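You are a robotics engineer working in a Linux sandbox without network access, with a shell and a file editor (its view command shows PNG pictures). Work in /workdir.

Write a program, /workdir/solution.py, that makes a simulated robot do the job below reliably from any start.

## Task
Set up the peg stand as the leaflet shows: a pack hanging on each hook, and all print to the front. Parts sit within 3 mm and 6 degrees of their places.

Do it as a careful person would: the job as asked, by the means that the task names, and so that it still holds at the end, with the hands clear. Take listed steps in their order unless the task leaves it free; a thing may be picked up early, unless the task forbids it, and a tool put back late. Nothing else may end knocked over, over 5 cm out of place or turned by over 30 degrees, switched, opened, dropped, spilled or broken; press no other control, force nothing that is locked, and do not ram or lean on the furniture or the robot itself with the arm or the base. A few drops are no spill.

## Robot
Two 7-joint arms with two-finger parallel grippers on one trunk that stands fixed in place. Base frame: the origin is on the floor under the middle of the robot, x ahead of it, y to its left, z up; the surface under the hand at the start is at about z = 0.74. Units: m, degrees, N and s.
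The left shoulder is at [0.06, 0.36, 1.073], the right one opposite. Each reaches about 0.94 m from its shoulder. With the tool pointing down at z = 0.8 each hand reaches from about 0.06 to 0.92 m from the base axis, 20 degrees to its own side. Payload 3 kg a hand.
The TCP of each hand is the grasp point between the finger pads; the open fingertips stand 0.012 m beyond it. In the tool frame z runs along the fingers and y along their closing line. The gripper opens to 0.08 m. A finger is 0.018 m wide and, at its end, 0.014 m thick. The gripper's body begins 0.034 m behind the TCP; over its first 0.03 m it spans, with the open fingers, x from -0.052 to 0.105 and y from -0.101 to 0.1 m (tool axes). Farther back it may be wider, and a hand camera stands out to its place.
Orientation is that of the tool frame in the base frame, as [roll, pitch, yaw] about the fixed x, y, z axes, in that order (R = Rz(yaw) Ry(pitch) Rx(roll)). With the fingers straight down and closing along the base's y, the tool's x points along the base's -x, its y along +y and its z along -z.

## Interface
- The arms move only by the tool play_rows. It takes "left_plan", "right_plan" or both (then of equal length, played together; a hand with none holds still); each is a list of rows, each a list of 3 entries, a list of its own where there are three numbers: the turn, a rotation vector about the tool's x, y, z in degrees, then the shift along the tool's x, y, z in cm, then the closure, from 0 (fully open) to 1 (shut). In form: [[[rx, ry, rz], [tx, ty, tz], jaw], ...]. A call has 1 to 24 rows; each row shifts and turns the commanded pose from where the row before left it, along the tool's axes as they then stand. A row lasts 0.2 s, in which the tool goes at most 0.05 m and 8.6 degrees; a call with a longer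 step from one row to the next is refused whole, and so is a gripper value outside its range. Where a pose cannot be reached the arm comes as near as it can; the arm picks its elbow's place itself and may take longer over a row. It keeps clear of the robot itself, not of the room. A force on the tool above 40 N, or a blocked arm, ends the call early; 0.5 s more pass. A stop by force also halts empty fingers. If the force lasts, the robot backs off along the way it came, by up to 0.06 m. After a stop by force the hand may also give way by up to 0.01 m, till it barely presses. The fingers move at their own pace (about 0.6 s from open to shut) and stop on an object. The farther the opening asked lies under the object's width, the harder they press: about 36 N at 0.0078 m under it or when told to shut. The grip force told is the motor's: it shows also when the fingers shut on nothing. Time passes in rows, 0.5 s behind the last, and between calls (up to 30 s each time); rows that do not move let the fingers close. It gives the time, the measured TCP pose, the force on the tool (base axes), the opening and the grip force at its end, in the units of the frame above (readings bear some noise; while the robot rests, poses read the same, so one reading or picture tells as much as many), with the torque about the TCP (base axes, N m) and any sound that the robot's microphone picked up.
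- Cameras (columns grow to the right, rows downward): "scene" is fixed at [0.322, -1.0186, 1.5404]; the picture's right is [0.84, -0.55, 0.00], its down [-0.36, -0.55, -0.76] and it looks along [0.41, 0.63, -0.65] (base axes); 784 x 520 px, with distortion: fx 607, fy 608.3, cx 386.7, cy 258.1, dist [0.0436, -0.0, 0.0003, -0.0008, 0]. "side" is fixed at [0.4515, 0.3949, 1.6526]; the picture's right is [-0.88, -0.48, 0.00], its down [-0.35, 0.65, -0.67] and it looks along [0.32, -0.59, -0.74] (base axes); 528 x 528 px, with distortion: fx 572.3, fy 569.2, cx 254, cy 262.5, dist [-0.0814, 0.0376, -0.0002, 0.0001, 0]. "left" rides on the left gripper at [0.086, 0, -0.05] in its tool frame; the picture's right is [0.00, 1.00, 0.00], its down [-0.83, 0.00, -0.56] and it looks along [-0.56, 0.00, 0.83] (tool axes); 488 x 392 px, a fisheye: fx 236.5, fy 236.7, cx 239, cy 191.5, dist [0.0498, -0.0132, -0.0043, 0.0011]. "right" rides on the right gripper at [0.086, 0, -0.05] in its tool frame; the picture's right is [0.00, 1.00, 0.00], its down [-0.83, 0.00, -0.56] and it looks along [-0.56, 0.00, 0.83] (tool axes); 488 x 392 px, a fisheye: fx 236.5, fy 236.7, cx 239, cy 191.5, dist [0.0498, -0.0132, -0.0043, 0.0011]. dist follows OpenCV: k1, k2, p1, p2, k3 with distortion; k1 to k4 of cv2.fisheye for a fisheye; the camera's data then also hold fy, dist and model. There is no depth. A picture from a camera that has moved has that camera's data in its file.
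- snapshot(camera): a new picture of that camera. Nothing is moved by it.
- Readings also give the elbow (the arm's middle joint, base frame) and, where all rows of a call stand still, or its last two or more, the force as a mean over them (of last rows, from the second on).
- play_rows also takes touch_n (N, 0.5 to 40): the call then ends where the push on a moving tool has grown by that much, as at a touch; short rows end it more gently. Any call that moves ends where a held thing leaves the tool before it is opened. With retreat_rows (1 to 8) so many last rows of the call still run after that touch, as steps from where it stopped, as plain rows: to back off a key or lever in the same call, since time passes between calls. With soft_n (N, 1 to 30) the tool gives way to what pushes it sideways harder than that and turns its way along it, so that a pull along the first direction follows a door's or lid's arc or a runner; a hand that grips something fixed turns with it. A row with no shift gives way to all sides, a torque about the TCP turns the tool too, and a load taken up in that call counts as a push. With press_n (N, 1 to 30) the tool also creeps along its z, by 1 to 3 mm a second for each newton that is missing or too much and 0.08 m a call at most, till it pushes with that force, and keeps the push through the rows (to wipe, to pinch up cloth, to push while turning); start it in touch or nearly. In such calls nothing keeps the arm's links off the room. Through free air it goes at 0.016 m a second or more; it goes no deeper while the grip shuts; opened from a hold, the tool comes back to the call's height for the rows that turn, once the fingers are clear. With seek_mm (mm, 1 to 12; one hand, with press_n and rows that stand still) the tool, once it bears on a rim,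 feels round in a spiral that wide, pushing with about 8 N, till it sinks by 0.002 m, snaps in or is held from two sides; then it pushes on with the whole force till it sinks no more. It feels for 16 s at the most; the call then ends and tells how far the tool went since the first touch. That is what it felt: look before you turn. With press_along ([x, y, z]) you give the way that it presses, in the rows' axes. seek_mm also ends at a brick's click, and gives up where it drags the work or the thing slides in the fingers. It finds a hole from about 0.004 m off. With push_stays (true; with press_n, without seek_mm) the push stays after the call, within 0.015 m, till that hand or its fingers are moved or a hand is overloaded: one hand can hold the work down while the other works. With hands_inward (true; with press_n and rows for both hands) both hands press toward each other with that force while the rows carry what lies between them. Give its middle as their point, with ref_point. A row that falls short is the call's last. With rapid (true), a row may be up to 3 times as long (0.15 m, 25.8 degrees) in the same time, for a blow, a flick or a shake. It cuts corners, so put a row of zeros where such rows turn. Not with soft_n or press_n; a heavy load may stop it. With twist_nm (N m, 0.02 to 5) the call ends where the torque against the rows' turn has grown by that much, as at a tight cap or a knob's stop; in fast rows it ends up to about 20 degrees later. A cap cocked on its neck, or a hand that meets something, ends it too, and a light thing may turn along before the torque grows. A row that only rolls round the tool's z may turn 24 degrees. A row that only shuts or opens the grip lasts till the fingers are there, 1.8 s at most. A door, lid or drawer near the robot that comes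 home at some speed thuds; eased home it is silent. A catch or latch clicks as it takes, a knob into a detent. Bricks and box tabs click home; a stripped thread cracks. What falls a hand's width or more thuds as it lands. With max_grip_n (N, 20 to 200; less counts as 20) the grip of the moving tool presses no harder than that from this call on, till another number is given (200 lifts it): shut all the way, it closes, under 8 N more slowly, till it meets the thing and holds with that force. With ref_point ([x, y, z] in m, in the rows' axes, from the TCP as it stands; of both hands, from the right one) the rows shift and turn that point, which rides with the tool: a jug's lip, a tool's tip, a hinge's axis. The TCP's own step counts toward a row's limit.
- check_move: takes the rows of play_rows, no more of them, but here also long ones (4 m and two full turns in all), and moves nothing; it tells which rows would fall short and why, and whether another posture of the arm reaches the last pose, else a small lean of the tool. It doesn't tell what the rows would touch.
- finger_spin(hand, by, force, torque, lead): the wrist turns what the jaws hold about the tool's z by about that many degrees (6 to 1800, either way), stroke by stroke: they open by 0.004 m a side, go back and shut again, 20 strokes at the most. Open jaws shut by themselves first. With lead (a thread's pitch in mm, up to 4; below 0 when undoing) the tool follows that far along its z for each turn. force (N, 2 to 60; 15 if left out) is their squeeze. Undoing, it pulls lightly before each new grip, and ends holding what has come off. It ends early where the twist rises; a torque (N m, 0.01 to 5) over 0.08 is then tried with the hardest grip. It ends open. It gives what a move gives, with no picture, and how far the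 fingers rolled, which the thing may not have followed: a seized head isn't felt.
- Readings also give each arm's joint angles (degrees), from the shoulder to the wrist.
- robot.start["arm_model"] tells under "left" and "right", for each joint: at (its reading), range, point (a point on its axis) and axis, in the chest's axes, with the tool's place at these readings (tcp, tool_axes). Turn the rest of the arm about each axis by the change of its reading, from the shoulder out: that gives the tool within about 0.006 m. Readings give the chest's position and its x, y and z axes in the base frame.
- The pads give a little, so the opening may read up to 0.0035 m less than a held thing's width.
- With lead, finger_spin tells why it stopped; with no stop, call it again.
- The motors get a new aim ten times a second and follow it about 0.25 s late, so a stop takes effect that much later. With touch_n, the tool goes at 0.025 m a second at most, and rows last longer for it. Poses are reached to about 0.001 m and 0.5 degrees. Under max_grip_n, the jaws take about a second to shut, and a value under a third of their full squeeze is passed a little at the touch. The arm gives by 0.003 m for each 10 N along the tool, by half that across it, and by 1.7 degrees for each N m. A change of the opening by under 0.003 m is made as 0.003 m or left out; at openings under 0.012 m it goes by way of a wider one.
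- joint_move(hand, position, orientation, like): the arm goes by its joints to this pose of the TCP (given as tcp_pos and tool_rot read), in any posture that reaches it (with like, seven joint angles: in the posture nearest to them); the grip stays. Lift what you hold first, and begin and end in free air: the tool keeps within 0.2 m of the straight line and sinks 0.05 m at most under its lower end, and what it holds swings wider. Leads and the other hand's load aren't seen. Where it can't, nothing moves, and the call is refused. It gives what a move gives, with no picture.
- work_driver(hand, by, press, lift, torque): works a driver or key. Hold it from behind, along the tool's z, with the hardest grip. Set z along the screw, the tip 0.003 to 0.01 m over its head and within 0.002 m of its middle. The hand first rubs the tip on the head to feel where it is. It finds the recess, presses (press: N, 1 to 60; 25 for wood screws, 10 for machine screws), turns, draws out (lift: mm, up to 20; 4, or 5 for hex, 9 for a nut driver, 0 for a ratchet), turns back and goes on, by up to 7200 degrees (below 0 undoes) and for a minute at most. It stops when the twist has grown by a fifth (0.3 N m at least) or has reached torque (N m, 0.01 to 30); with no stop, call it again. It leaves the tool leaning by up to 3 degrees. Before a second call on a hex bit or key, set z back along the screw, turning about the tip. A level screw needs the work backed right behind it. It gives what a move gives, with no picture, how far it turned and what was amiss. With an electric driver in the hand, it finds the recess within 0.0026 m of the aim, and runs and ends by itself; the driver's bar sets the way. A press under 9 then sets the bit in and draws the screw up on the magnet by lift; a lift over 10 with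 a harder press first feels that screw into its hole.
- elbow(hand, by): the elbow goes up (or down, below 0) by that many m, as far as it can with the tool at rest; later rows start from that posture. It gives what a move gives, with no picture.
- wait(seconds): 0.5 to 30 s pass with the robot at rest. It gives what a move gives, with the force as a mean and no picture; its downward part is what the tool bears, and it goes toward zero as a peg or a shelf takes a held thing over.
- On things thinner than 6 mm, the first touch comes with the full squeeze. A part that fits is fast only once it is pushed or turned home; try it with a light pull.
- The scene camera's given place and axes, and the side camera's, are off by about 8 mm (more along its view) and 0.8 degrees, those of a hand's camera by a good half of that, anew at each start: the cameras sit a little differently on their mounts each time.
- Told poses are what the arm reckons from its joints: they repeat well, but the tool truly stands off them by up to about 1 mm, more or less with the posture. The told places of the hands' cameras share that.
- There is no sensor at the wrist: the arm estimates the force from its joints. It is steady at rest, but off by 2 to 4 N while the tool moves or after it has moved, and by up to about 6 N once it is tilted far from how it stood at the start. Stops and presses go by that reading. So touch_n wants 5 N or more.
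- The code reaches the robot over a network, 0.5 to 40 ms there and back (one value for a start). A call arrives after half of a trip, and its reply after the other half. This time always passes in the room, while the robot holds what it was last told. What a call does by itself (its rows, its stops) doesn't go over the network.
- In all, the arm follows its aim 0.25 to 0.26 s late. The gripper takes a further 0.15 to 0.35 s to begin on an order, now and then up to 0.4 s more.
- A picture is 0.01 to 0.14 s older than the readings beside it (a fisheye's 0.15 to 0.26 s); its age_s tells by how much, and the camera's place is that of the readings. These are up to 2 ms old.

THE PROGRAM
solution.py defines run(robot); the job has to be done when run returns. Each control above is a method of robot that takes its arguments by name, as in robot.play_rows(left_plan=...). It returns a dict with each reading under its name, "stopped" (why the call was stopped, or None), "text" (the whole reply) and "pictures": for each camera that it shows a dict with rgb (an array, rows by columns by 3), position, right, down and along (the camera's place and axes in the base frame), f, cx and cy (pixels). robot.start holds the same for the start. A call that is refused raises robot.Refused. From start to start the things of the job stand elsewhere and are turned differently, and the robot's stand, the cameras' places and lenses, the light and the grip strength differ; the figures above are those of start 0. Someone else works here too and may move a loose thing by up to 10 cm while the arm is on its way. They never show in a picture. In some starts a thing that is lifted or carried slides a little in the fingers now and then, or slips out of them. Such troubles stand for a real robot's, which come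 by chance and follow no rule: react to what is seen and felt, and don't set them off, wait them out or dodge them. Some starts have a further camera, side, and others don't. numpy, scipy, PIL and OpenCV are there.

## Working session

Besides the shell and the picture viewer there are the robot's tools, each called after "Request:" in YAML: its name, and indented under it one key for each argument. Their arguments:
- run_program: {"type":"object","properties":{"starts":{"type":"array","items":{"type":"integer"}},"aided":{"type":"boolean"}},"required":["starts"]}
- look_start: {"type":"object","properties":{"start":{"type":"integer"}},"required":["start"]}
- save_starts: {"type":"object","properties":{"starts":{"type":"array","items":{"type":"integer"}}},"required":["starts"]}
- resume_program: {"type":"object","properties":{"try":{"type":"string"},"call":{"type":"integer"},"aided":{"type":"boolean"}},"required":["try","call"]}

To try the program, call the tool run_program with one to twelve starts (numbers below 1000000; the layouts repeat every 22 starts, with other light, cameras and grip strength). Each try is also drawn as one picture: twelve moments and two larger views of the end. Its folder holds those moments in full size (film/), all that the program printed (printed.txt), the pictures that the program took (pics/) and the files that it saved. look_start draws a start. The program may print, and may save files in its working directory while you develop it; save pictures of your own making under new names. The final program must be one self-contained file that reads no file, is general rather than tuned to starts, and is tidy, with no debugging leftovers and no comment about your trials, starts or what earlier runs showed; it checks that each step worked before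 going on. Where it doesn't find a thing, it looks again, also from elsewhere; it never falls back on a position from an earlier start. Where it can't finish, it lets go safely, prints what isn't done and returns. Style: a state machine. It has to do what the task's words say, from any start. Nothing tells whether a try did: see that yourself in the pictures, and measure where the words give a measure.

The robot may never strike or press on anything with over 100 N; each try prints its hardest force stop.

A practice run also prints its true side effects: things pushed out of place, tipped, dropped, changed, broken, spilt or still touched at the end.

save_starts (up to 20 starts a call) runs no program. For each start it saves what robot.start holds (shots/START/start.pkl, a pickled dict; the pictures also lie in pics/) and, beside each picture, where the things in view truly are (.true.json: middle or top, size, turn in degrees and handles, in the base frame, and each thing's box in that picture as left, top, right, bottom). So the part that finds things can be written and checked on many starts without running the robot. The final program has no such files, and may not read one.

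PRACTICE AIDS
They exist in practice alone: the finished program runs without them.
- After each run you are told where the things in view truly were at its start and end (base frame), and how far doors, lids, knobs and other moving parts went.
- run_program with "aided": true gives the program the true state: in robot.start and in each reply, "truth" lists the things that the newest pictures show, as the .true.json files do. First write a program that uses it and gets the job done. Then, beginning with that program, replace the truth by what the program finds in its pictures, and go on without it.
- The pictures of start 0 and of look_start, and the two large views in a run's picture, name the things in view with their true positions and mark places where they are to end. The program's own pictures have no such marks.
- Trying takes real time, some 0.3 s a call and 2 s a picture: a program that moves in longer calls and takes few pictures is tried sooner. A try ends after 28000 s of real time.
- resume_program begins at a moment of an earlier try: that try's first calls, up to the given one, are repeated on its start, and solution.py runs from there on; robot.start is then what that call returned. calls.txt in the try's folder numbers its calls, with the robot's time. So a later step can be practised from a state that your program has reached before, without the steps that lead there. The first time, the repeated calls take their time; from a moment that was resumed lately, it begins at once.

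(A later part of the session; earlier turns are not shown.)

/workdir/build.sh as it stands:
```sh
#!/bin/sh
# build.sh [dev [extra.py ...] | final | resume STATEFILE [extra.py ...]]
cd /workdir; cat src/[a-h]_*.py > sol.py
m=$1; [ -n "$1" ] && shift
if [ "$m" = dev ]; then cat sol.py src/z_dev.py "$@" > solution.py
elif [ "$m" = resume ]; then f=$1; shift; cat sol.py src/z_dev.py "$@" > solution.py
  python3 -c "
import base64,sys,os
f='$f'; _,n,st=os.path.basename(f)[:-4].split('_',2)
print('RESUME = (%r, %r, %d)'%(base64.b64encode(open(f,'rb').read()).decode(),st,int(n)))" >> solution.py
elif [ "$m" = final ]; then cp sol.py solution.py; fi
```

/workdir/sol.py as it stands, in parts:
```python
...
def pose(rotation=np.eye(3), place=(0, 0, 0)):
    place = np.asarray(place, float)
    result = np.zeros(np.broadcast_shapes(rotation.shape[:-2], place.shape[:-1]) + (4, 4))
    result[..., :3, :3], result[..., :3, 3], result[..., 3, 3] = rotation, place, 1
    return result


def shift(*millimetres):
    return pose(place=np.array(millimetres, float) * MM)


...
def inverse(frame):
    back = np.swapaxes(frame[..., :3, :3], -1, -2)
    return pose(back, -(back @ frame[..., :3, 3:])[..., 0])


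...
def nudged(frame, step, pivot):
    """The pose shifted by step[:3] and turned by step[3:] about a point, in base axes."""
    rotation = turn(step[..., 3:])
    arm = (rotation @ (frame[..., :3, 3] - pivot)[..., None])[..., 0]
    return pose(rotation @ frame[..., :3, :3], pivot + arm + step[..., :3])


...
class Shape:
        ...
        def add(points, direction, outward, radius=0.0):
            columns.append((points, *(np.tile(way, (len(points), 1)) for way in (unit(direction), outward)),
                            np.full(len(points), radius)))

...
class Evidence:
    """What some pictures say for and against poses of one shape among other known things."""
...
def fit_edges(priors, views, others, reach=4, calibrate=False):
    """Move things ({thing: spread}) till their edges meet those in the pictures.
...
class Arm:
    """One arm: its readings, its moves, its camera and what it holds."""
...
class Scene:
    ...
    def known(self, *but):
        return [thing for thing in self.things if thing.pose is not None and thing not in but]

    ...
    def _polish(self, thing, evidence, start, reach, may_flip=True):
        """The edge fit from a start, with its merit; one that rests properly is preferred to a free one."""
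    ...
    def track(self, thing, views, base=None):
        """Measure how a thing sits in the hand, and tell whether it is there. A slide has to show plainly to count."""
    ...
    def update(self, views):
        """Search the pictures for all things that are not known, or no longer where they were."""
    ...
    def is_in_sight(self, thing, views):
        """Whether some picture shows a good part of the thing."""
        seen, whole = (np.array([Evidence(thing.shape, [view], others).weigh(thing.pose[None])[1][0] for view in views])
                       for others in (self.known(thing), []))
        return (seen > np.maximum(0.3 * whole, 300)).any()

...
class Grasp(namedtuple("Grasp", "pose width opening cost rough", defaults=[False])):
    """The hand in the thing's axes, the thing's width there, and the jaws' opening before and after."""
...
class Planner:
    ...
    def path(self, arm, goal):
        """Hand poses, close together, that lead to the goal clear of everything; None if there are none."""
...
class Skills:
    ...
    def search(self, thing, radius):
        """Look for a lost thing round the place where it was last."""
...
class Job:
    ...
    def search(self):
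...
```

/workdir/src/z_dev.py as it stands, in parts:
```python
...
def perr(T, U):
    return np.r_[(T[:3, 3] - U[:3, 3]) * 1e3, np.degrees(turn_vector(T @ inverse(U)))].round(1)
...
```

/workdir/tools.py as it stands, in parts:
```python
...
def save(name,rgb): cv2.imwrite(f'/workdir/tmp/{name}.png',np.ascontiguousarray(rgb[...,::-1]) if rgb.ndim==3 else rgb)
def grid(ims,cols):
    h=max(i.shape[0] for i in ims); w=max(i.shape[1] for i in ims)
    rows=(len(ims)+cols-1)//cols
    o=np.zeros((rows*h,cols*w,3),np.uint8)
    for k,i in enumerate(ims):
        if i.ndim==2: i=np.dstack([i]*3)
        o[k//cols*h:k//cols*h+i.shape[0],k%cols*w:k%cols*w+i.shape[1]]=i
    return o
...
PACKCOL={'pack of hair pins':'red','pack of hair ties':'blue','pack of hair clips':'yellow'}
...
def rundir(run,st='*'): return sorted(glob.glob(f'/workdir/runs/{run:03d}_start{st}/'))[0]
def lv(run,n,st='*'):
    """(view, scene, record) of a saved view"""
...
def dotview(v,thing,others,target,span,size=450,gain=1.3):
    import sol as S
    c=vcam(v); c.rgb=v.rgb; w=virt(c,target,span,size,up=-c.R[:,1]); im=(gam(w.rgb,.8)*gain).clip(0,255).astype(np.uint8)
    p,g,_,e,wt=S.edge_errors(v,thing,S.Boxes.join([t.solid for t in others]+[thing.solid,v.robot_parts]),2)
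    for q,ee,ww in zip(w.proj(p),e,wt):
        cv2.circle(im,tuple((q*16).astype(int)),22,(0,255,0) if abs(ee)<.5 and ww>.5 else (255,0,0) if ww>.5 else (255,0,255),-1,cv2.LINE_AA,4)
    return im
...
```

```bash
cd /workdir && sed -n 150,403p src/c_vision.py
```

```text
            result[cone] = np.minimum(result[cone], hit)
        return cv2.resize(result, self.camera.size, interpolation=cv2.INTER_NEAREST)

    def free_depth(self, boxes):
        """The same, widened a little and zero at the lens' rim; and the pixels that show the robot."""
        own = self.depth(self.robot_parts)
        depth = cv2.erode(np.minimum(self.depth(boxes), own).clip(0, 9), np.ones((3, 3)))
        depth[~self.camera.usable] = 0
        depth[:3] = depth[-3:] = depth[:, :3] = depth[:, -3:] = 0
        return depth, widened(own)


# ---------------------------------------------------------------- finding by colour

class Evidence:
    """What some pictures say for and against poses of one shape among other known things."""

    def __init__(self, shape, views, others, table=None, doubt=0.2):
        """A pixel that has the right colour, but may have it from something else, counts only by doubt."""
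        self.shape, self.views, self.sights = shape, views, []
        solids = Boxes.join(other.solid for other in others)
        shiny = Boxes.join(other.shape.shiny.at(other.pose) for other in others)
        for view in views:
            depth, doubtful = view.free_depth(solids)
            doubtful |= widened(view.depth(shiny))
            if table is not None:
                doubtful |= ~table.fills(view) & (depth > 5)
            maps = []
            for colour in shape.palette:
                kin = {colour, "paper"} | (WHITES if colour in WHITES else set())
                alike = Boxes.join(other.solid for other in others if kin & set(other.shape.palette))
                taken = widened(view.depth(alike))
                value = 2 * view.share(colour) - 1
                unsure = taken | (doubtful if colour in WHITES | {"dark", "paper"} else False)
                maps.append(np.where(unsure & (value > 0), doubt * value, value))
            self.sights.append((view, np.array(maps), depth))

    def weigh(self, poses, stride=1, prints_only=False):
        """For each pose: pixels that fit less pixels that don't, and pixels in sight."""
        shape = self.shape
        chosen = abs(shape.normals[:, 0]) > 0.9 if prints_only else slice(None, None, stride)
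        points, normals = shape.points[chosen].astype(np.float32), shape.normals[chosen]
        score, seen = np.zeros((2, len(poses)))
        for view, maps, depth in self.sights:
            relative = inverse(view.frame) @ poses
            local = transform(relative.astype(np.float32), points)
            distance = np.sqrt(np.einsum("nmi,nmi->nm", local, local))
            cosine = (inverse(relative)[:, :3, 3] @ normals.T - (points * normals).sum(1)) / distance
            row, column = view.camera.index(view.camera.project(local))
            area = stride * shape.areas[chosen] * view.camera.focal.prod() * cosine / distance ** 2
            area *= (distance < depth[row, column] + 3 * MM) & (cosine > 0.25 * prints_only)
            score += (area * maps[shape.colours[chosen], row, column]).sum(1)
            seen += area.sum(1)
        return score, seen

    def peaks(self, grid, count):
        """The places in a grid of points (..., 3) that have the shape's colours in most pictures."""
        total, sighted = np.zeros(grid.shape[:-1]), np.zeros(grid.shape[:-1])
        for view, maps, depth in self.sights:
            row, column = view.camera.index(view.project(grid))
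            visible = length(grid - view.frame[:3, 3]) < depth[row, column]
            total += visible * maps.max(0)[row, column]
            sighted += visible
        cell = length(grid[0, 1, 0] - grid[0, 0, 0])
        blur = self.shape.radius / cell / 6
        field = ndimage.gaussian_filter(np.maximum(total / (sighted + 1), 0), (0, blur, blur))
        tops = (field == ndimage.maximum_filter(field, (len(grid) * 2, 1 + int(6 * blur), 1 + int(6 * blur))))
        tops &= field > max(0.25 * field.max(), 0.01)
        return grid[tops][np.argsort(-field[tops])[:count]]

    def climb(self, poses, spread, rounds=10, tries=24, stride=1):
        """Improve each pose by random steps that start at this spread and shrink."""
        random = np.random.default_rng(0)
        for k in range(rounds):
            size = len(poses), tries, 6
            steps = (random.normal(size=size) * (random.random(size) < 0.6)) @ spread.T * 0.75 ** k
            steps[:, 0] = 0
            pivots = transform(poses, self.shape.middle[None])
            trials = nudged(poses[:, None], steps, pivots)
            scores = self.weigh(trials.reshape(-1, 4, 4), stride)[0].reshape(len(poses), tries)
            poses = trials[np.arange(len(poses)), scores.argmax(1)]
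        return poses[np.argsort(-scores.max(1))]

    def best(self, poses, count):
        """The most telling of many poses, none much like a better one."""
        scores = np.concatenate([self.weigh(part, 3)[0] for part in np.array_split(poses, len(poses) // 500 + 1)])
        kept = []
        for candidate in poses[np.argsort(-scores)[:20 * count]]:
            if all(angle_between(candidate, other) > 25 or length(candidate[:3, 3] - other[:3, 3]) > 0.03
                   for other in kept):
                kept.append(candidate)
        return np.array(kept[:count])

    def facing(self, frame):
        """This pose, or a flipped one if the print clearly speaks for that."""
        flipped = frame @ self.shape.flips
        score, seen = self.weigh(flipped, prints_only=True)
        score[0] += 0.05 * seen[0] + 60
        return flipped[score.argmax()]

    def header_offset(self, frame):
        """By how many mm the header lies along its length from this pose; its long edges don't tell that."""
        offsets, along = np.arange(-30, 31), np.arange(-HEADER_HALF - 30, HEADER_HALF + 30) + 0.5
        points = transform(frame, np.array(list(itertools.product([0], along, range(6, 66, 6)))) * MM)
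        votes = np.zeros(len(points))
        for view, maps, depth in self.sights:
            rays = points - view.frame[:3, 3]
            across, lengthwise, _ = abs(unit(rays) @ frame[:3, :3]).T
            row, column = view.camera.index(view.project(points))
            votes += (length(rays) < depth[row, column]) * (across > 0.15 + 0.3 * lengthwise) * maps.max(0)[row, column]
        scores = np.convolve(votes.reshape(len(along), -1).sum(1), np.ones(2 * HEADER_HALF), "valid")
        return offsets[(scores - 2 * abs(offsets)).argmax()]

    def support(self, frame):
        """From -1 to 1: how well the pixels in sight fit this pose. In shade white may look like wood."""
        score, seen = self.weigh(frame[None])
        return max(score[0] / (seen[0] + 30), -0.1 if "white" in self.shape.palette else -1)


def spread_of(across, up, tilt, yaw):
    """How uncertain a pose is (the root of its covariance), from mm and degrees."""
    return np.diag([across * MM, across * MM, up * MM, tilt * DEG, tilt * DEG, yaw * DEG])


# ---------------------------------------------------------------- measuring by edges

def nearest_edges(image, pixels, normals, reach):
    """How far along each normal the picture has an edge, and how strong that is."""
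    along = np.arange(-reach - 1.5, reach + 1.51, 0.5)
    sideways = np.array([-1.5, -0.5, 0.5, 1.5])[:, None] * (normals[:, ::-1] * [1, -1])[:, None, None]
    spots = pixels[:, None, None] + along[:, None, None] * normals[:, None, None] + sideways
    spots = spots.astype(np.float32).reshape(len(pixels), -1, 2)
    profile = cv2.remap(image, spots[..., 0], spots[..., 1], cv2.INTER_CUBIC).reshape(len(pixels), -1, 4, 3).mean(2)
    slope = length(profile[:, 2:] - profile[:, :-2])
    before, here, after = slope[:, :-2], slope[:, 1:-1], slope[:, 2:]
    merit = here * (here >= before) * (here > after) * np.exp(-(along[2:-2] / reach) ** 2)
    top = np.arange(len(pixels)), merit.argmax(1)
    fine = (before - after)[top] / np.minimum((before - 2 * here + after)[top], -1e-6) / 4
    return along[2:-2][top[1]] + np.clip(fine, -0.25, 0.25), here[top] * (merit[top] > 0)


def edge_errors(view, thing, solids, reach):
    """For a thing's edge points in sight: place, pixels per metre of shift and of thickening, error, weight."""
    shape, eye, axes = thing.shape, view.frame[:3, 3], thing.pose[:3, :3]
    points, ways = transform(thing.pose, shape.edge_points), shape.edge_ways @ axes.T
    radial = unit(np.cross(ways, points - eye)) * shape.edge_radii[:, None]
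    points, outwards = points + radial, shape.edge_outwards @ axes.T + unit(radial)
    pixels = view.project(points)
    chord = view.project(points + ways * shape.spacing) - pixels
    density = np.minimum(length(chord) / 3, 1)
    keep = view.camera.usable[view.camera.index(pixels)] & (np.diff(np.cumsum(density) // 1, prepend=0) > 0)
    keep &= (pixels > 8).all(1) & (pixels < np.subtract(view.camera.size, 8)).all(1)
    keep[keep] = solids.entry(eye, points[keep] - eye) > 0.9995
    points, pixels, normals = points[keep], pixels[keep], unit(chord[keep])[:, ::-1] * [1, -1]
    if not len(points):
        return points, points, *np.zeros((3, 0))
    error, strength = nearest_edges(view.image, pixels, normals, reach)
    gains = np.stack([((view.project(points + 1e-6 * axis) - pixels) * normals).sum(1) / 1e-6 for axis in (X, Y, Z)], 1)
    return points, gains, (gains * outwards[keep]).sum(1), error, ramp(strength, 3, 15)


def fit_edges(priors, views, others, reach=4, calibrate=False):
    """Move things ({thing: spread}) till their edges meet those in the pictures.

    Each of several pictures may be a little off its told place, and its blur may thicken or
    thin a thing. With calibrate the camera's mount is fitted too. Returns for each thing the share of its edge points that were met.
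    """
    things, camera = list(priors), views[0].camera
    first_view = 6 * len(things) + 6
    wobble = np.repeat([0.5 * MM, 0.06 * DEG], 3) * (1 if len(views) > 1 else 1e-3)
    spreads = list(priors.values()) + [np.eye(6) * 1e-7] + [np.diag(wobble)] * len(views)
    sightings = list(itertools.product(enumerate(views), enumerate(things)))
    spreads.append(np.eye(len(sightings)) * 0.3 * MM)
    stiffness = block_diag(*(np.linalg.inv(spread @ spread.T) for spread in spreads))
    mount = slice(first_view - 6, first_view)
    if calibrate:
        stiffness[mount, mount] = camera.mount_information
    travelled = np.zeros(len(stiffness))
    for view in views:
        view.error = np.zeros(6)
    for radius in [r for r in (8, 8, 6, 6, 4, 4, 3, 2) if r <= reach] + [2, 1.5, 1.5]:
        solids = Boxes.join(thing.solid for thing in things + [o for o in others if o not in priors])
        rows = []
        for k, ((v, view), (t, thing)) in enumerate(sightings):
            points, gains, thickening, error, weight = edge_errors(view, thing, Boxes.join([solids, view.robot_parts]), radius)
            jacobian = np.zeros((len(points), len(stiffness)))
            jacobian[:, 6 * t:6 * t + 6] = np.hstack([gains, np.cross(points - thing.middle, gains)])
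            jacobian[:, k - len(sightings)] = thickening
            eye, axes = view.frame[:3, 3], view.frame[:3, :3]
            own = slice(first_view + 6 * v, first_view + 6 * v + 6)
            jacobian[:, own] = jacobian[:, mount] = -np.hstack([gains @ axes, np.cross(points - eye, gains) @ axes])
            rows.append((jacobian, error, weight, np.full(len(points), t)))
        jacobian, error, weight, owner = map(np.concatenate, zip(*rows))
        step = np.zeros(len(stiffness))
        for _ in range(6):
            weighted = jacobian.T * weight / (1 + ((error - jacobian @ step) / (radius / 4)) ** 2) / 0.6 ** 2
            normal = weighted @ jacobian + stiffness
            step = np.linalg.solve(normal, weighted @ error - stiffness @ travelled)
        travelled[:-len(sightings)] += step[:-len(sightings)]
        for t, thing in enumerate(things):
            thing.pose = nudged(thing.pose, step[6 * t:6 * t + 6], thing.middle)
        camera.mount_error = camera.mount_error + step[mount]
        for v, view in enumerate(views):
            view.error = view.error + step[first_view + 6 * v:first_view + 6 * v + 6]
    if calibrate:
        camera.mount_information = np.linalg.inv(np.linalg.inv(normal)[mount, mount])
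    met = weight * (abs(error - jacobian @ step) < 0.8)
    return {thing: met[owner == t].sum() / ((owner == t).sum() + 5) for t, thing in enumerate(things)}


class Table:
    """The outline of the table top: the hull of the largest patch of wood seen at its height."""

    CELL = 0.005

    def __init__(self, views):
        self.grid = np.stack(np.meshgrid([TABLE_Z], np.arange(0.2, 1.4, self.CELL), np.arange(-1.2, 0.8, self.CELL),
                                         indexing="ij"), -1)[..., [1, 2, 0]]
        votes, sighted = np.zeros((2,) + self.grid.shape[1:3])
        for view in views:
            row, column = view.camera.index(view.project(self.grid[0]))
            visible = view.free_depth(Boxes.join([]))[0][row, column] > 5
            votes += visible * view.share("wood")[row, column]
            sighted += visible
        wood = ndimage.binary_opening(votes > 0.45 * sighted + 0.1, iterations=3)
        labels, _ = ndimage.label(wood)
        patch = labels == 1 + np.bincount(labels.ravel(), minlength=2)[1:].argmax()
        inside = np.zeros(wood.shape, np.uint8)
        if patch.any():
            cv2.fillConvexPoly(inside, cv2.convexHull(np.argwhere(patch)[:, ::-1].astype(np.int32)), 1)
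        self.margins = ndimage.distance_transform_edt(np.pad(inside, 1))[1:-1, 1:-1] * self.CELL

    def margin(self, points):
        """How far inside the outline points lie; zero outside."""
        cells = np.rint((points[..., :2] - self.grid[0, 0, 0, :2]) / self.CELL)
        cells = np.clip(cells, 0, np.subtract(self.margins.shape, 1)).astype(int)
        return self.margins[cells[..., 0], cells[..., 1]]

    def fills(self, view):
        """The pixels whose rays end on the table."""
        rays, eye = view.camera.rays @ view.frame[:3, :3].T, view.frame[:3, 3]
        return self.margin(eye + rays * (eye[2] - TABLE_Z) / np.maximum(-rays[..., 2:], 1e-3)) > 0.01

    def layers(self, heights):
        """A grid of points at these heights over the table."""
        rows, columns = ndimage.find_objects((self.margins > 0).astype(int))[0]
        return self.grid[:, rows, columns] + np.multiply.outer(heights, Z)[:, None, None]


def resting_poses(shape, places, floors=(TABLE_Z,), rests=None, step=15):
    """All ways in which the shape can lie on those floors with its middle over those places."""
    turned = (about(Z, np.arange(0, 360, step))[:, None] @ (shape.rests if rests is None else rests)).reshape(-1, 4, 4)
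    middles = transform(turned, shape.middle[None])[:, 0] * [1, 1, 0]
    return np.array([moved(turned, [x, y, floor] - middles) for x, y, _ in places for floor in floors]).reshape(-1, 4, 4)
```

```bash
cd /workdir && cat tools.py; cat src/z_dev.py; cat src/x_inject.py; cat tmp/x.py
```

```text
import os; os.environ["OMP_NUM_THREADS"]=os.environ["OPENBLAS_NUM_THREADS"]="1"
import pickle, json, numpy as np, cv2, glob, os
def start(n): return pickle.load(open(f'/workdir/shots/{n}/start.pkl','rb'))
def truth(n):
    th={}
    out=[]
    for f in sorted(glob.glob(f'/workdir/shots/{n}/pics/*.true.json')):
        for t in json.load(open(f))['things']:
            k=(t['name'],tuple(t['centre']))
            if k not in th: th[k]=t
    return sorted(th.values(),key=lambda t:(t['name'],t['centre'][1]))
def save(name,rgb): cv2.imwrite(f'/workdir/tmp/{name}.png',np.ascontiguousarray(rgb[...,::-1]) if rgb.ndim==3 else rgb)
def grid(ims,cols):
    h=max(i.shape[0] for i in ims); w=max(i.shape[1] for i in ims)
    rows=(len(ims)+cols-1)//cols
    o=np.zeros((rows*h,cols*w,3),np.uint8)
    for k,i in enumerate(ims):
        if i.ndim==2: i=np.dstack([i]*3)
        o[k//cols*h:k//cols*h+i.shape[0],k%cols*w:k%cols*w+i.shape[1]]=i
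    return o
import sys; sys.path.insert(0,'/workdir/src')
from x_base import Cam, rv, Rz, Ry, Rx, tool
def shot(run,name,st='*'): return pickle.load(open(sorted(glob.glob(f'/workdir/runs/{run:03d}_start{st}/'))[0]+name+'.pkl','rb'))
def virt(c,target,span,size=600,up=(0,0,1)):
    """pinhole view from camera c towards target covering span metres at the target"""
    d=np.array(target)-c.p; D=np.linalg.norm(d); z=d/D
    x=np.cross(z,up); x/=np.linalg.norm(x); y=np.cross(z,x)
    f=size*D/span
    v=Cam(dict(position=c.p,right=x,down=y,along=z,f=f,cx=size/2-.5,cy=size/2-.5))
    uu,vv=np.meshgrid(np.arange(size),np.arange(size))
    m=c.proj(c.p+v.ray(np.dstack([uu,vv]))).astype(np.float32)
    v.rgb=cv2.remap(c.rgb,m[...,0],m[...,1],cv2.INTER_CUBIC)
    return v
def gam(im,g=0.7): return (255*(im/255.)**g).astype(np.uint8)
def draw_boxes(im,v,B,col=(0,255,0)):
    import itertools
    for T,h in zip(*B):
        for a in range(3):
            for u,w in itertools.product((-1,1),repeat=2):
                p=np.zeros((8,3)); p[:,a]=np.linspace(-1,1,8); p[:,(a+1)%3]=u; p[:,(a+2)%3]=w
                P=(p*h)@T[:3,:3].T+T[:3,3]
                if not v.fish and ((P-v.p)@v.R[:,2]).min()<0.01: continue
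                cv2.polylines(im,[(np.clip(v.proj(P),-3000,3000)*16).astype(np.int32)],False,col,1,cv2.LINE_AA,4)
    return im
PACKCOL={'pack of hair pins':'red','pack of hair ties':'blue','pack of hair clips':'yellow'}
def true_things(tr):
    import sol as S
    out=[]
    for t in tr:
        n=t['name']; T=S.moved(S.about(S.Z,t['yaw']+90),np.array(t['centre']))
        if n=='peg stand frame': out.append(('frame',S.FRAME,T@S.shift(40,0,-108)))
        elif n=='display hook': out.append(('hook',S.HOOK,T@S.shift(30,0,5)))
        elif n=='header board': out+= [('header',S.HEADER,T@S.shift(0,0,-35))]
        elif n=='leaflet': out.append(('leaflet',S.LEAFLET,T@S.shift(-96.5,0,-133)))
        elif n in PACKCOL: out.append((PACKCOL[n],S.PACKS[PACKCOL[n]],T@S.shift(0,0,-53)))
    return out
def all_truth(run,st,names):
    th={}
    for v in names:
        for t in shot(run,v,st)['truth']: th[(t['name'],tuple(t['centre']))]=t
    return list(th.values())
def mkview(s,cam):
    import sol as S
    return S.View(cam,s['pic']['rgb'],S.pose(s['R'],s['p']),S.finger_boxes(s['w']).at(S.pose(s['R'],s['p'])))
def vcam(view):
    c=view.camera; F=view.frame
    return Cam(dict(rgb=view.image.clip(0,255).astype(np.uint8),position=F[:3,3],right=F[:3,0],down=F[:3,1],along=F[:3,2],f=c.focal[0],fy=c.focal[1],cx=c.centre[0],cy=c.centre[1],dist=c.bend,model='fisheye'))
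def show(view,things,target=None,span=.2,size=400,g=.7):
    c=vcam(view); v=c if target is None else virt(c,target,span,size); im=gam(v.rgb,g).copy()
    for t in things:
        if t.pose is not None: draw_boxes(im,v,t.solid)
    return im
def perr(T,U):
    import sol as S
    return np.r_[(T[:3,3]-U[:3,3])*1e3,np.degrees(S.turn_vector(T@S.inverse(U)))].round(1)
np.set_printoptions(precision=2,suppress=True,linewidth=200)
# ---- dev-build views
_cams={}
def rundir(run,st='*'): return sorted(glob.glob(f'/workdir/runs/{run:03d}_start{st}/'))[0]
def lv(run,n,st='*'):
    """(view, scene, record) of a saved view"""
    import sol as S, math
    d=pickle.load(open(rundir(run,st)+'v%03d.pkl'%n,'rb'))
    key=(run,st,d['side'])
    if key not in _cams:
        c=S.Camera.__new__(S.Camera); c.focal,c.centre,c.bend,c.told_mount,c.wood=d['focal'],d['centre'],d['bend'],d['told'],d['wood']
        c.size=d['rgb'].shape[1::-1]; c.rays=c._rays(); c.usable=(c.rays[...,2]>math.cos(60*S.DEG))&((c.rays@c.told_mount[2,:3])>0.26)
        c.mount_information=np.diag(np.array([4e-3,4e-3,7e-3]+[0.6*S.DEG]*3)**-2); _cams[key]=c
    c=_cams[key]; c.mount_error=d['mount_error']
    v=S.View(c,d['rgb'],d['hand'],S.Boxes(*d['parts'])); v.rgb=d['rgb']; v.n=n
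    sc=S.Scene()
    for t,p in zip(sc.things,d['poses']): t.pose=p
    if d['margins'] is not None:
        t=sc.table=S.Table.__new__(S.Table); t.margins=d['margins']/200.
        t.grid=np.stack(np.meshgrid([S.TABLE_Z],np.arange(0.2,1.4,t.CELL),np.arange(-1.2,0.8,t.CELL),indexing="ij"),-1)[...,[1,2,0]]
    return v,sc,d
def tshow(v,d,target,span=.09,size=450,g=1.0,lines=True):
    """close view with the true things (upright assumed) drawn"""
    c=vcam(v); c.rgb=v.rgb; w=virt(c,target,span,size,up=-c.R[:,1]); im=gam(w.rgb,g).copy()
    if lines:
        for n,s,T in true_things(d['truth']):
            if np.linalg.norm(T[:3,3]-target)<0.25 and n!='leaflet': draw_boxes(im,w,s.solid.at(T))
    return im
def dotview(v,thing,others,target,span,size=450,gain=1.3):
    import sol as S
    c=vcam(v); c.rgb=v.rgb; w=virt(c,target,span,size,up=-c.R[:,1]); im=(gam(w.rgb,.8)*gain).clip(0,255).astype(np.uint8)
    p,g,_,e,wt=S.edge_errors(v,thing,S.Boxes.join([t.solid for t in others]+[thing.solid,v.robot_parts]),2)
    for q,ee,ww in zip(w.proj(p),e,wt):
        cv2.circle(im,tuple((q*16).astype(int)),22,(0,255,0) if abs(ee)<.5 and ww>.5 else (255,0,0) if ww>.5 else (255,0,255),-1,cv2.LINE_AA,4)
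    return im
def tthing(d,name,near=None):
    import sol as S
    c=[(s,T) for nm,s,T in true_things(d['truth']) if nm==name]
    s,T=min(c,key=lambda q:np.linalg.norm(q[1][:3,3]-(d['hand'][:3,3] if near is None else near)))
    t=S.Thing(name,s); t.pose=T; return t

def lstate(run,st,calls=None,name='*'):
    """the Job saved by a dev run (latest at or before that call), with the present code"""
    import importlib, types
    m=sys.modules.get('devsol')
    if m is None:
        m=sys.modules['devsol']=types.ModuleType('devsol'); exec(compile(open('/workdir/sol.py').read()+open('/workdir/src/z_dev.py').read(),'devsol','exec'),m.__dict__)
        m.DEV['log']=sys.stdout
    fs=[f for f in sorted(glob.glob(rundir(run,st)+'state_*_%s.bin'%name)) if calls is None or int(f.split('state_')[1][:4])<=calls]
    job=m.load_state(open(fs[-1],'rb').read(),None); m.DEV['job']=job
    return m,job


# ================================================================ development only
import pickle, time, copy, base64, zlib, traceback, sys, io
np.set_printoptions(precision=1, suppress=True, linewidth=220)
DEV = dict(log=None, t=0.0, n=0, calls=0, truth=[], job=None, cpu=time.process_time())
PACKCOL = {'pack of hair pins': 'red', 'pack of hair ties': 'blue', 'pack of hair clips': 'yellow'}
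def log(*a):
    print('%6.1f #%d' % (DEV['t'], DEV['calls']), *a, file=DEV['log']); DEV['log'].flush()
def perr(T, U):
    return np.r_[(T[:3, 3] - U[:3, 3]) * 1e3, np.degrees(turn_vector(T @ inverse(U)))].round(1)
import warnings; warnings.filterwarnings('ignore', 'Gimbal')
def pstr(T):
    return 'None' if T is None else '(%.4f %.4f %.4f)' % tuple(T[:3, 3]) + str(Rotation.from_matrix(T[:3, :3]).as_euler('xyz', degrees=True).round(1))
CENTRE = {FRAME: ('peg stand frame', (-40, 0, 108)), HOOK: ('display hook', (-30, 0, -5)), HEADER: ('header board', (0, 0, 35))}
CENTRE.update({PACKS[c]: (n, (0, 0, 53)) for n, c in PACKCOL.items()})
def vs_truth(thing):
    if thing.pose is None or thing.shape not in CENTRE: return ''
    name, c = CENTRE[thing.shape]; mine = (thing.pose @ shift(*c))[:3, 3]
    ts = [t for t in DEV['truth'] if t['name'] == name]
    if not ts: return ''
    t = min(ts, key=lambda t: length(mine - t['centre']))
    return 'ERR %s yaw %.1f tilt %.1f/%s' % (((mine - t['centre']) * 1e3).round(1), (heading(thing.pose) - t['yaw'] - 90 + 180) % 360 - 180, np.degrees(np.arccos(np.clip(thing.pose[2, 2], -1, 1))), t.get('tilt'))
class Spy:
    def __init__(s, robot): s.r = robot; s.start = robot.start; s.Refused = robot.Refused
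    def play_rows(s, **k):
        r = s.r.play_rows(**k); DEV['t'] = r['t']; DEV['calls'] += 1
        side = 'left' if 'left_plan' in k else 'right'
        snd = [l for l in r['text'].split('\n') if 'sound' in l or 'thud' in l or 'heard' in l]
        if r['stopped'] and 'as much as was asked' not in r['stopped'] or snd: log('   STOP', side, (r['stopped'] or '')[:130], 'F', r[side + '_contact_force'], snd)
        return r
    def joint_move(s, **k):
        r = s.r.joint_move(**k); DEV['calls'] += 1; log('   joint_move', k['hand'], np.round(k['like']), '->', r[k['hand'] + '_joint angles'], r['stopped']); return r
    def snapshot(s, **k):
        r = s.r.snapshot(**k); DEV['calls'] += 1; DEV['truth'] = (r.get('truth') or []) + [t for t in DEV['truth'] if DEV.get('tt') == DEV['calls'] - 2 and t['name'] not in [u['name'] for u in r.get('truth') or []]]; DEV['tt'] = DEV['calls']
        return r
def wrap(cls, name, after):
    f = getattr(cls, name)
    def g(*a, **k):
        r = f(*a, **k); after(r, *a, **k); return r
    setattr(cls, name, g)
def _look(v, arm):
    DEV['n'] += 1; v.n = DEV['n']; sc = DEV['job'].scene
    pickle.dump(dict(rgb=v.rgb, hand=v.hand, parts=tuple(v.robot_parts), side=arm.side, w=arm.width, mount_error=arm.camera.mount_error, wood=arm.camera.wood, told=arm.camera.told_mount,
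                     focal=arm.camera.focal, centre=arm.camera.centre, bend=arm.camera.bend, truth=DEV['truth'], poses=[t.pose for t in sc.things], held=[bool(t.carrier) for t in sc.things],
                     grasp=arm.grasp and tuple(arm.grasp), margins=None if sc.table is None else (sc.table.margins * 200).astype(np.uint8)), open('v%03d.pkl' % v.n, 'wb'))
wrap(Arm, 'look', _look)
wrap(View, '__init__', lambda r, s, c, rgb, *a: setattr(s, 'rgb', rgb))
_pol = Scene._polish
def _polish(s, thing, ev, *a):
    r = _pol(s, thing, ev, *a); DEV.setdefault('merits', []).append(round(float(r.merit), 2)); return r
Scene._polish = _polish
def merits(): return DEV.pop('merits', [])
_follow = Scene.follow
def follow(s, thing, views, spread):
    b = thing.pose; r = _follow(s, thing, views, spread)
    log('   follow', thing.name, [v.n for v in views], r, merits(), 'moved', perr(thing.pose, b), vs_truth(thing)); return r
Scene.follow = follow
_track = Scene.track
def track(s, thing, views, base=None):
    b = thing.pose; r = _track(s, thing, views, base)
    log('   track', thing.name, [v.n for v in views], r, 'moved', perr(thing.pose, b), vs_truth(thing)); return r
Scene.track = track
_measure = Scene.measure
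def measure(s, priors, views, *a, **k):
    b = {t: t.pose for t in priors}; r = _measure(s, priors, views, *a, **k)
    for t in priors:
        if r[t] < .55 or abs(perr(t.pose, b[t])).max() > 1 or len(priors) > 1: log('   measure', t.name, [v.n for v in views], 'met %.2f' % r[t], 'moved', perr(t.pose, b[t]), vs_truth(t))
    return r
Scene.measure = measure
wrap(Scene, 'find', lambda r, s, t, v: log('   find', t.name, [x.n for x in v], sorted(merits())[::-1][:3], 'DIM' if t.is_dim and r else '', pstr(t.pose), vs_truth(t)))
wrap(Thing, 'lose', lambda r, t: log('   LOST', t.name, pstr(t.last_pose)))
wrap(Arm, 'jaws', lambda r, a, w, **k: k and log('   jaws', a.side, w, k, '->', a.width, 'F', a.force))
def _feel(r, a, hands, *x, **k): (r or length(a.force) > 5) and log('   feel', a.side, r, 'left', perr(a.pose, hands[-1]), 'F', a.force)
wrap(Arm, 'feel', _feel)
def _move(r, a, hands, *x, **k):
    e = perr(a.pose, hands[-1])
    if length(e[:3]) > 1.8: log('   move', a.side, len(hands), pstr(hands[-1]), e, 'q', np.degrees(a.joints).round().astype(int))
wrap(Arm, 'move', _move)
_mv = Arm.move
def mv(a, hands, *x, **k):
    try: return _mv(a, hands, *x, **k)
    except FellShort: log('   SHORT', a.side, pstr(hands[-1]), perr(a.pose, hands[-1]), 'q', np.degrees(a.joints).round(), 'other', pstr(a.other.pose)); raise
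Arm.move = mv
def _ins(r, s, arm, base=None):
    if arm.held is s.scene.header and base: log('   header in seat', perr(arm.held.pose, s.scene.header_place()))
wrap(Skills, 'inspect', _ins)
def gdesc(g):
    T = g.pose; return '%s%s from%s cam%s' % ('xyz'[abs(T[:3, 1]).argmax()], (T[:3, 3] * 1e3).round().astype(int), (-T[:3, 2] * 100).round().astype(int), (T[:3, 0] * 10).round().astype(int))
wrap(Planner, 'route', lambda r, *a: log('   route', 'NONE' if r is None else ' | '.join(
    '%s %s %s %s' % (s.site.kind, pstr(s.site.way[0]) if s.site.kind in ('table', 'hand-over') else 'lean%d' % round(angle_between(s.site.lean, np.eye(3))), s.arm.side, gdesc(s.grasp) if s.grasp else '') for s in r)))
wrap(Planner, 'shifting', lambda r, p, t: log('   shifting', r and (r[0].arm.side, pstr(t.pose @ r[0].grasp.pose), 'w %.0f' % (r[0].grasp.width * 1e3), gdesc(r[0].grasp))))
SHAPES = dict(FRAME=FRAME, RACK=RACK, HOLDER=HOLDER, HOOK=HOOK, HEADER=HEADER, LEAFLET=LEAFLET, **PACKS)
class P(pickle.Pickler):
    def persistent_id(s, o):
        if isinstance(o, Spy): return 'robot'
        if isinstance(o, Shape): return [k for k, v in SHAPES.items() if v is o][0]
        if isinstance(o, np.ndarray) and o.size > 50000 and o.dtype != np.uint8: return 'big'
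        if isinstance(o, type) and o.__name__ in globals() and globals()[o.__name__] is o: return 'class:' + o.__name__
def save_state(job, name):
    g, t = job.planner.grasps, job.scene.table; job.planner.grasps = None
    if t: t.small = np.rint(t.margins * 1000).clip(0, 255).astype(np.uint8)
    f = io.BytesIO(); P(f).dump((job, DEV['n'])); job.planner.grasps = g
    open('state_%04d_%s.bin' % (DEV['calls'], name), 'wb').write(zlib.compress(f.getvalue()))
def load_state(blob, robot):
    class U(pickle.Unpickler):
        def persistent_load(s, k): return robot if k == 'robot' else None if k == 'big' else globals()[k[6:]] if k.startswith('class:') else SHAPES[k]
    job, DEV['n'] = U(io.BytesIO(zlib.decompress(blob))).load()
    job.planner.grasps = Planner(job.scene, job.skills.arms).grasps
    job.planner.__dict__.setdefault('random', np.random.default_rng(0))
    for th in job.scene.things: th.__dict__.setdefault('is_dim', False)
    t = job.scene.table; t.margins = t.small / 1000.
    t.grid = np.stack(np.meshgrid([TABLE_Z], np.arange(0.2, 1.4, t.CELL), np.arange(-1.2, 0.8, t.CELL), indexing="ij"), -1)[..., [1, 2, 0]]
    for a in job.skills.arms:
        c = a.camera; c.rays = c._rays(); c.usable = (c.rays[..., 2] > math.cos(60 * DEG)) & ((c.rays @ c.told_mount[2, :3]) > 0.26)
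    return job
def spy_state(name):
    f = getattr(Job, name)
    def g(job):
        log(name.upper(), job.task and (job.task.thing.name, job.task.slot), 'cpu %.0f' % (time.process_time() - DEV['cpu']))
        if name in ('choose', 'plan', 'recover'): save_state(job, name)
        if name == 'plan' and DEV.get('at_plan'): DEV['at_plan'](job)
        try: return f(job)
        except Trouble as e: log('TROUBLE', e); raise
    setattr(Job, name, g)
for st in State:
    if st is not State.DONE: spy_state(st.name.lower())
RESUME = None
def run(robot):
    DEV['log'] = open('log.txt', 'w'); spy = Spy(robot)
    try:
        if RESUME:
            job = DEV['job'] = load_state(base64.b64decode(RESUME[0]), spy); DEV['calls'] = RESUME[2]
            job.run(State[RESUME[1].upper()])
        else:
            job = DEV['job'] = Job(spy); job.run()
        sc = job.scene
        log('END', [(t.name, perr(t.pose, p)) for t, p in [(sc.packs[k], sc.pack_place(k)) for k in range(3)] + [(sc.header, sc.header_place())] if t.pose is not None])
    except Exception:
        log(traceback.format_exc()); print(traceback.format_exc()[-600:])

# ---- practice: let things fall on purpose, to try the recovery
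CHANCE = dict(hook=1.0, pack=0.0, header=0.0); STOP_AFTER = None; SEED = 0
_play0 = Arm._play
def _play(arm, rows, **o):
    th = arm.held
    if th is None or arm.other.held: return _play0(arm, rows, **o)
    sc = DEV['job'].scene; rng = DEV.setdefault('rng', np.random.default_rng(int(abs(arm.camera.focal[0]) * 1000) + SEED)); plans = DEV.setdefault('plans', {})
    kind = th.name.split()[-1]; key = (kind, DEV['job'].task.slot)
    if key not in plans:
        u = rng.random()
        plans[key] = None if rng.random() > CHANCE[kind] else ['way', rng.uniform(0.05, {'header': 1.0}.get(kind, 0.6))] if u < {'hook': .15, 'pack': .4, 'header': .6}[kind] else \
            ['x', rng.uniform(-130, -5 if kind != 'pack' else -70)] if u < .6 or kind != 'hook' else ['z', rng.uniform(25, 46)]
    p = plans[key]
    if p is None: return _play0(arm, rows, **o)
    T = arm.pose
    for k, (r, t, c) in enumerate(rows):
        T = T @ pose(turn(np.array(r) * DEG), np.array(t) / 100); x, y, z = (inverse(sc.frame.pose) @ T @ arm.grip)[:3, 3] * 1e3
        if p[0] == 'way': p[1] -= length(np.array(t)) / 100
        near = DEV.get('staged') == key and abs(y) < 100
        if x < -125 and abs(y) < 100 and z > 30: DEV['staged'] = key
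        if p[0] == 'way' and p[1] < 0 or p[0] == 'x' and near and x > p[1] or p[0] == 'z' and near and x > -8 and z - BAR_TOP < p[1]:
            plans[key] = None; log('INJECT', th.name, p[0], np.round([x, y, z]))
            side = arm.side + '_plan'; still = [0, 0, 0]
            arm.robot.play_rows(**{side: rows[:k + 1]}, **o)
            arm.robot.play_rows(**{side: [[still, still, max(0, 1 - (arm.width + 0.012) / 0.08)]] * 5})
            real = arm.robot.play_rows
            arm.robot.play_rows = lambda **k: (arm.robot.__dict__.pop('play_rows'), dict(real(**k), stopped='left the tool'))[1]
            return _play0(arm, [[still, still, max(0, 1 - (arm.width + 0.012) / 0.08)]])
    return _play0(arm, rows, **o)
Arm._play = _play
def _at_plan(job):
    if STOP_AFTER and STOP_AFTER(job): log('STOPPED FOR PRACTICE'); raise SystemError('stop')
DEV['at_plan'] = _at_plan
CHANCE = dict(hook=0.15, pack=0.6, header=1.0); SEED = 1
```

```bash
cd /workdir && ./build.sh && cat > t_met.py <<'EOF'
"""edges met for held things, as logged poses (pose saved in the next view): t_met.py RUN:ST ..."""
import sys,re; sys.path.insert(0,'/workdir')
from tools import *
import sol as S
CEN={'hook':('display hook',(-30,0,-5)),'header':('header board',(0,0,35))}; CEN.update({c+' pack':(n,(0,0,53)) for n,c in PACKCOL.items()})
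def cases(run,st):
    L=open(rundir(run,st)+'log.txt').readlines(); state=''; seen=set()
    for i,l in enumerate(L):
        w=l.split()
        if len(w)>2 and w[2].isupper() and w[2] not in('TROUBLE','LOST','STOP','INJECT','SHORT'): state=w[2]
        m=re.search(r'follow (\w+(?: pack)?) (\[[^]]*\])',l)
        if m and state in('PUT','RECOVER','HAND_OVER'):
            ns=tuple(eval(m.group(2)))
            if len(ns)<3 and ns not in seen: seen.add(ns); yield m.group(1),ns,state
def setup(run,st,name,ns):
    vs=[lv(run,n,st) for n in ns]; views=[v[0] for v in vs]; sc,d=vs[0][1:]
    held=[t for t,h in zip(sc.things,d['held']) if h and t.name==name]
    if not held or not d['grasp']: return None
    th=held[0]; tn,c=CEN[name]
    if np.linalg.norm((th.pose@S.Grasp(*d['grasp']).pose)[:3,3]-d['hand'][:3,3])>0.02: return None
    tr=[np.array(t['centre']) for v in vs for t in v[2]['truth'] if t['name']==tn]
    a=S.Arm.__new__(S.Arm); a.pose=d['hand']; a.grasp=S.Grasp(*d['grasp']); a.held=th; th.carrier=a; a.grip=S.inverse(a.pose)@th.pose
    def err():
        mine=(th.pose@S.shift(*c))[:3,3]
        return min([(mine-t)*1e3 for t in tr] or [np.full(3,99.)],key=np.linalg.norm)
    return sc,th,views,err
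if __name__=='__main__':
  out={}
  for a in sys.argv[1:]:
    run,st=a.split(':'); run=int(run)
    for name,ns,state in cases(run,st):
        s=setup(run,st,name,ns)
        if not s: continue
        sc,th,views,err=s; e0=err()
        if not sc.is_in_sight(th,views): continue
        ok=sc.track(th,views); e=err(); p=th.pose
        met=S.fit_edges({th:S.FIRM},views,sc.known(),2)[th]; th.pose=p
        out.setdefault((name.split()[-1],len(ns)),[]).append(met)
        if met<0.4 or 4<np.linalg.norm(e)<60 or not ok: print(a,name,ns,state,ok,'met %.2f'%met,'before',e0.round(0),'after',e.round(0),flush=True)
  for k,v in sorted(out.items()): print(k,len(v),np.percentile(v,[0,5,25,50,75]).round(2))
EOF
time python3 t_met.py 21:39 21:40 21:34 21:36 2>&1 | tail -50
```

```text
21:39 hook (50, 51) PUT True met 0.78 before [ 1. -0.  7.] after [ 1. -1.  7.]
21:39 hook (52, 53) PUT True met 0.66 before [-0.  1. 14.] after [ 0.  0. 14.]
21:39 hook (56, 57) PUT True met 0.56 before [0. 1. 4.] after [-0.  1.  4.]
21:39 hook (92, 93) PUT True met 0.74 before [ 1. -0.  7.] after [ 1. -0.  7.]
21:39 hook (94, 95) PUT True met 0.69 before [1. 0. 8.] after [ 1. -0.  8.]
21:39 hook (96, 97) PUT True met 0.69 before [ 1. -0. 13.] after [ 1. -1. 13.]
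21:39 hook (98, 99) PUT True met 0.62 before [ 1.  0. 12.] after [ 1. -0. 12.]
21:39 hook (100, 101) RECOVER True met 0.52 before [3. 0. 9.] after [ 2.  0. 12.]
21:39 hook (102, 103) HAND_OVER True met 0.43 before [ -1. -10.  -2.] after [ -1. -10.  -2.]
21:39 hook (107, 108) HAND_OVER True met 0.21 before [-0. -8. -1.] after [-0. -8. -1.]
21:39 hook (112, 113) RECOVER True met 0.23 before [-1. -4.  0.] after [-1. -4.  0.]
21:39 hook (114, 115) HAND_OVER True met 0.30 before [-1. -3.  3.] after [-1. -3.  3.]
21:39 hook (168, 169) PUT True met 0.60 before [-1. -1. -6.] after [-4. -1. -1.]
21:39 hook (170, 171) PUT True met 0.69 before [-0. -0. -8.] after [-6. -0. -5.]
21:39 header (315, 316) HAND_OVER True met 0.60 before [-1. -6.  3.] after [-1. -6.  2.]
21:34 hook (50, 51) PUT True met 0.72 before [1. 0. 4.] after [1. 0. 4.]
('header', 2) 21 [0.6  0.7  0.74 0.8  0.88]
('hook', 2) 100 [0.21 0.47 0.61 0.66 0.71]
('pack', 1) 4 [0.88 0.88 0.89 0.92 0.95]
('pack', 2) 31 [0.53 0.59 0.73 0.78 0.81]
real	1m45.666s
user	1m40.468s
sys	0m3.406s
```

```bash
cd /workdir && cat > tmp/t.py <<'EOF'
import sys,time; sys.path.insert(0,'/workdir')
from t_met import *
import itertools
ims=[]
for ns in [(102,103),(107,108),(112,113),(114,115)]:
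    sc,th,views,err=setup(21,39,'hook',ns); a=th.carrier; before=th.pose
    closing=a.pose[:3,1]; tcp=a.pose[:3,3]; res=[]; t0=time.time()
    ev=S.Evidence(th.shape,views,sc.known(th),sc.table)
    for piv,dx,dz in itertools.product((0,-10,10,-20,20,-32,32),(0,-6,6),(0,-6,6)):
        st=S.nudged(before,np.r_[(a.pose[:3,0]*dx+a.pose[:3,2]*dz)*S.MM,closing*piv*S.DEG],tcp)
        f=sc._polish(th,ev,st,4,False); th.pose=f.pose
        m=S.fit_edges({th:S.FIRM},views,sc.known(),2)[th]
        res.append((round(m,2),round(f.merit,2),(piv,dx,dz),err().round(0),perr(th.pose,before),th.pose))
    res.sort(key=lambda r:-r[0]); print(ns,round(time.time()-t0,1))
    for r in res[:4]: print('  ',*r[:5])
    th.pose=res[0][5]
    ims+=[dotview(v,th,[],th.middle,0.11,330) for v in views]
save('a',grid(ims,4))
EOF
python3 tmp/t.py
```

```text
(102, 103) 5.3
   0.58 0.86 (-10, -6, 6) [-1. -4. -0.] [ 0.1  9.3  1.1  5.4 -0.   0.3]
   0.47 0.68 (-10, 0, 0) [ -1. -12.  -1.] [-0.2  0.4  0.5  4.1 -0.4  0.3]
   0.46 0.87 (0, -6, 6) [-1.  1. -5.] [-0.   7.8 -2.5 -6.  -0.   0. ]
   0.46 0.73 (20, -6, 0) [-1.  2. -5.] [ -0.8   3.    0.1 -19.8  -0.3  -0.1]
(107, 108) 6.8
   0.4 1.52 (-10, -6, -6) [ -1.  -0. -13.] [ -0.6   7.1 -12.1  -0.6  -0.   -0.4]
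   0.3 1.41 (-20, -6, -6) [ -0.  -5. -20.] [ -0.1   7.3 -18.7   9.6   0.2   0. ]
   0.29 1.33 (-20, -6, 0) [ -0. -11. -21.] [ -0.    2.5 -19.7  10.4   0.1   0.1]
   0.27 1.31 (-10, -6, 0) [ -0.  -7. -19.] [ -0.1   1.7 -17.7   2.3  -0.1  -0.3]
(112, 113) 7.6
   0.63 1.85 (0, -6, -6) [-2.  1. -1.] [-1.2 11.3 -2.6 11.8  0.5 -0.4]
   0.35 1.43 (-10, -6, -6) [-2. -0.  0.] [-1.  10.1 -1.  12.  -0.3  0.1]
   0.25 1.28 (-20, -6, -6) [ -1.  -4. -12.] [ -0.6   7.8 -13.9  14.6   0.4  -0.3]
   0.24 0.91 (0, 6, -6) [-1. -1.  9.] [-0.4  3.7  8.8  1.6  0.7  0.1]
(114, 115) 6.8
   0.33 1.82 (-20, -6, -6) [-1. -0.  0.] [-0.8 11.1 -3.1 15.1  0.8  0.3]
   0.29 1.07 (0, 0, 0) [-1. -3.  2.] [-0.4  0.1 -1.4  0.3  0.1 -0. ]
   0.29 1.32 (-10, -6, -6) [-1.  1.  0.] [ 0.8 10.6 -2.9 12.8 -1.2  0.1]
   0.29 1.01 (-20, 6, -6) [-2. -6.  5.] [-0.3  3.   1.4 11.5 -1.1  0.6]
```

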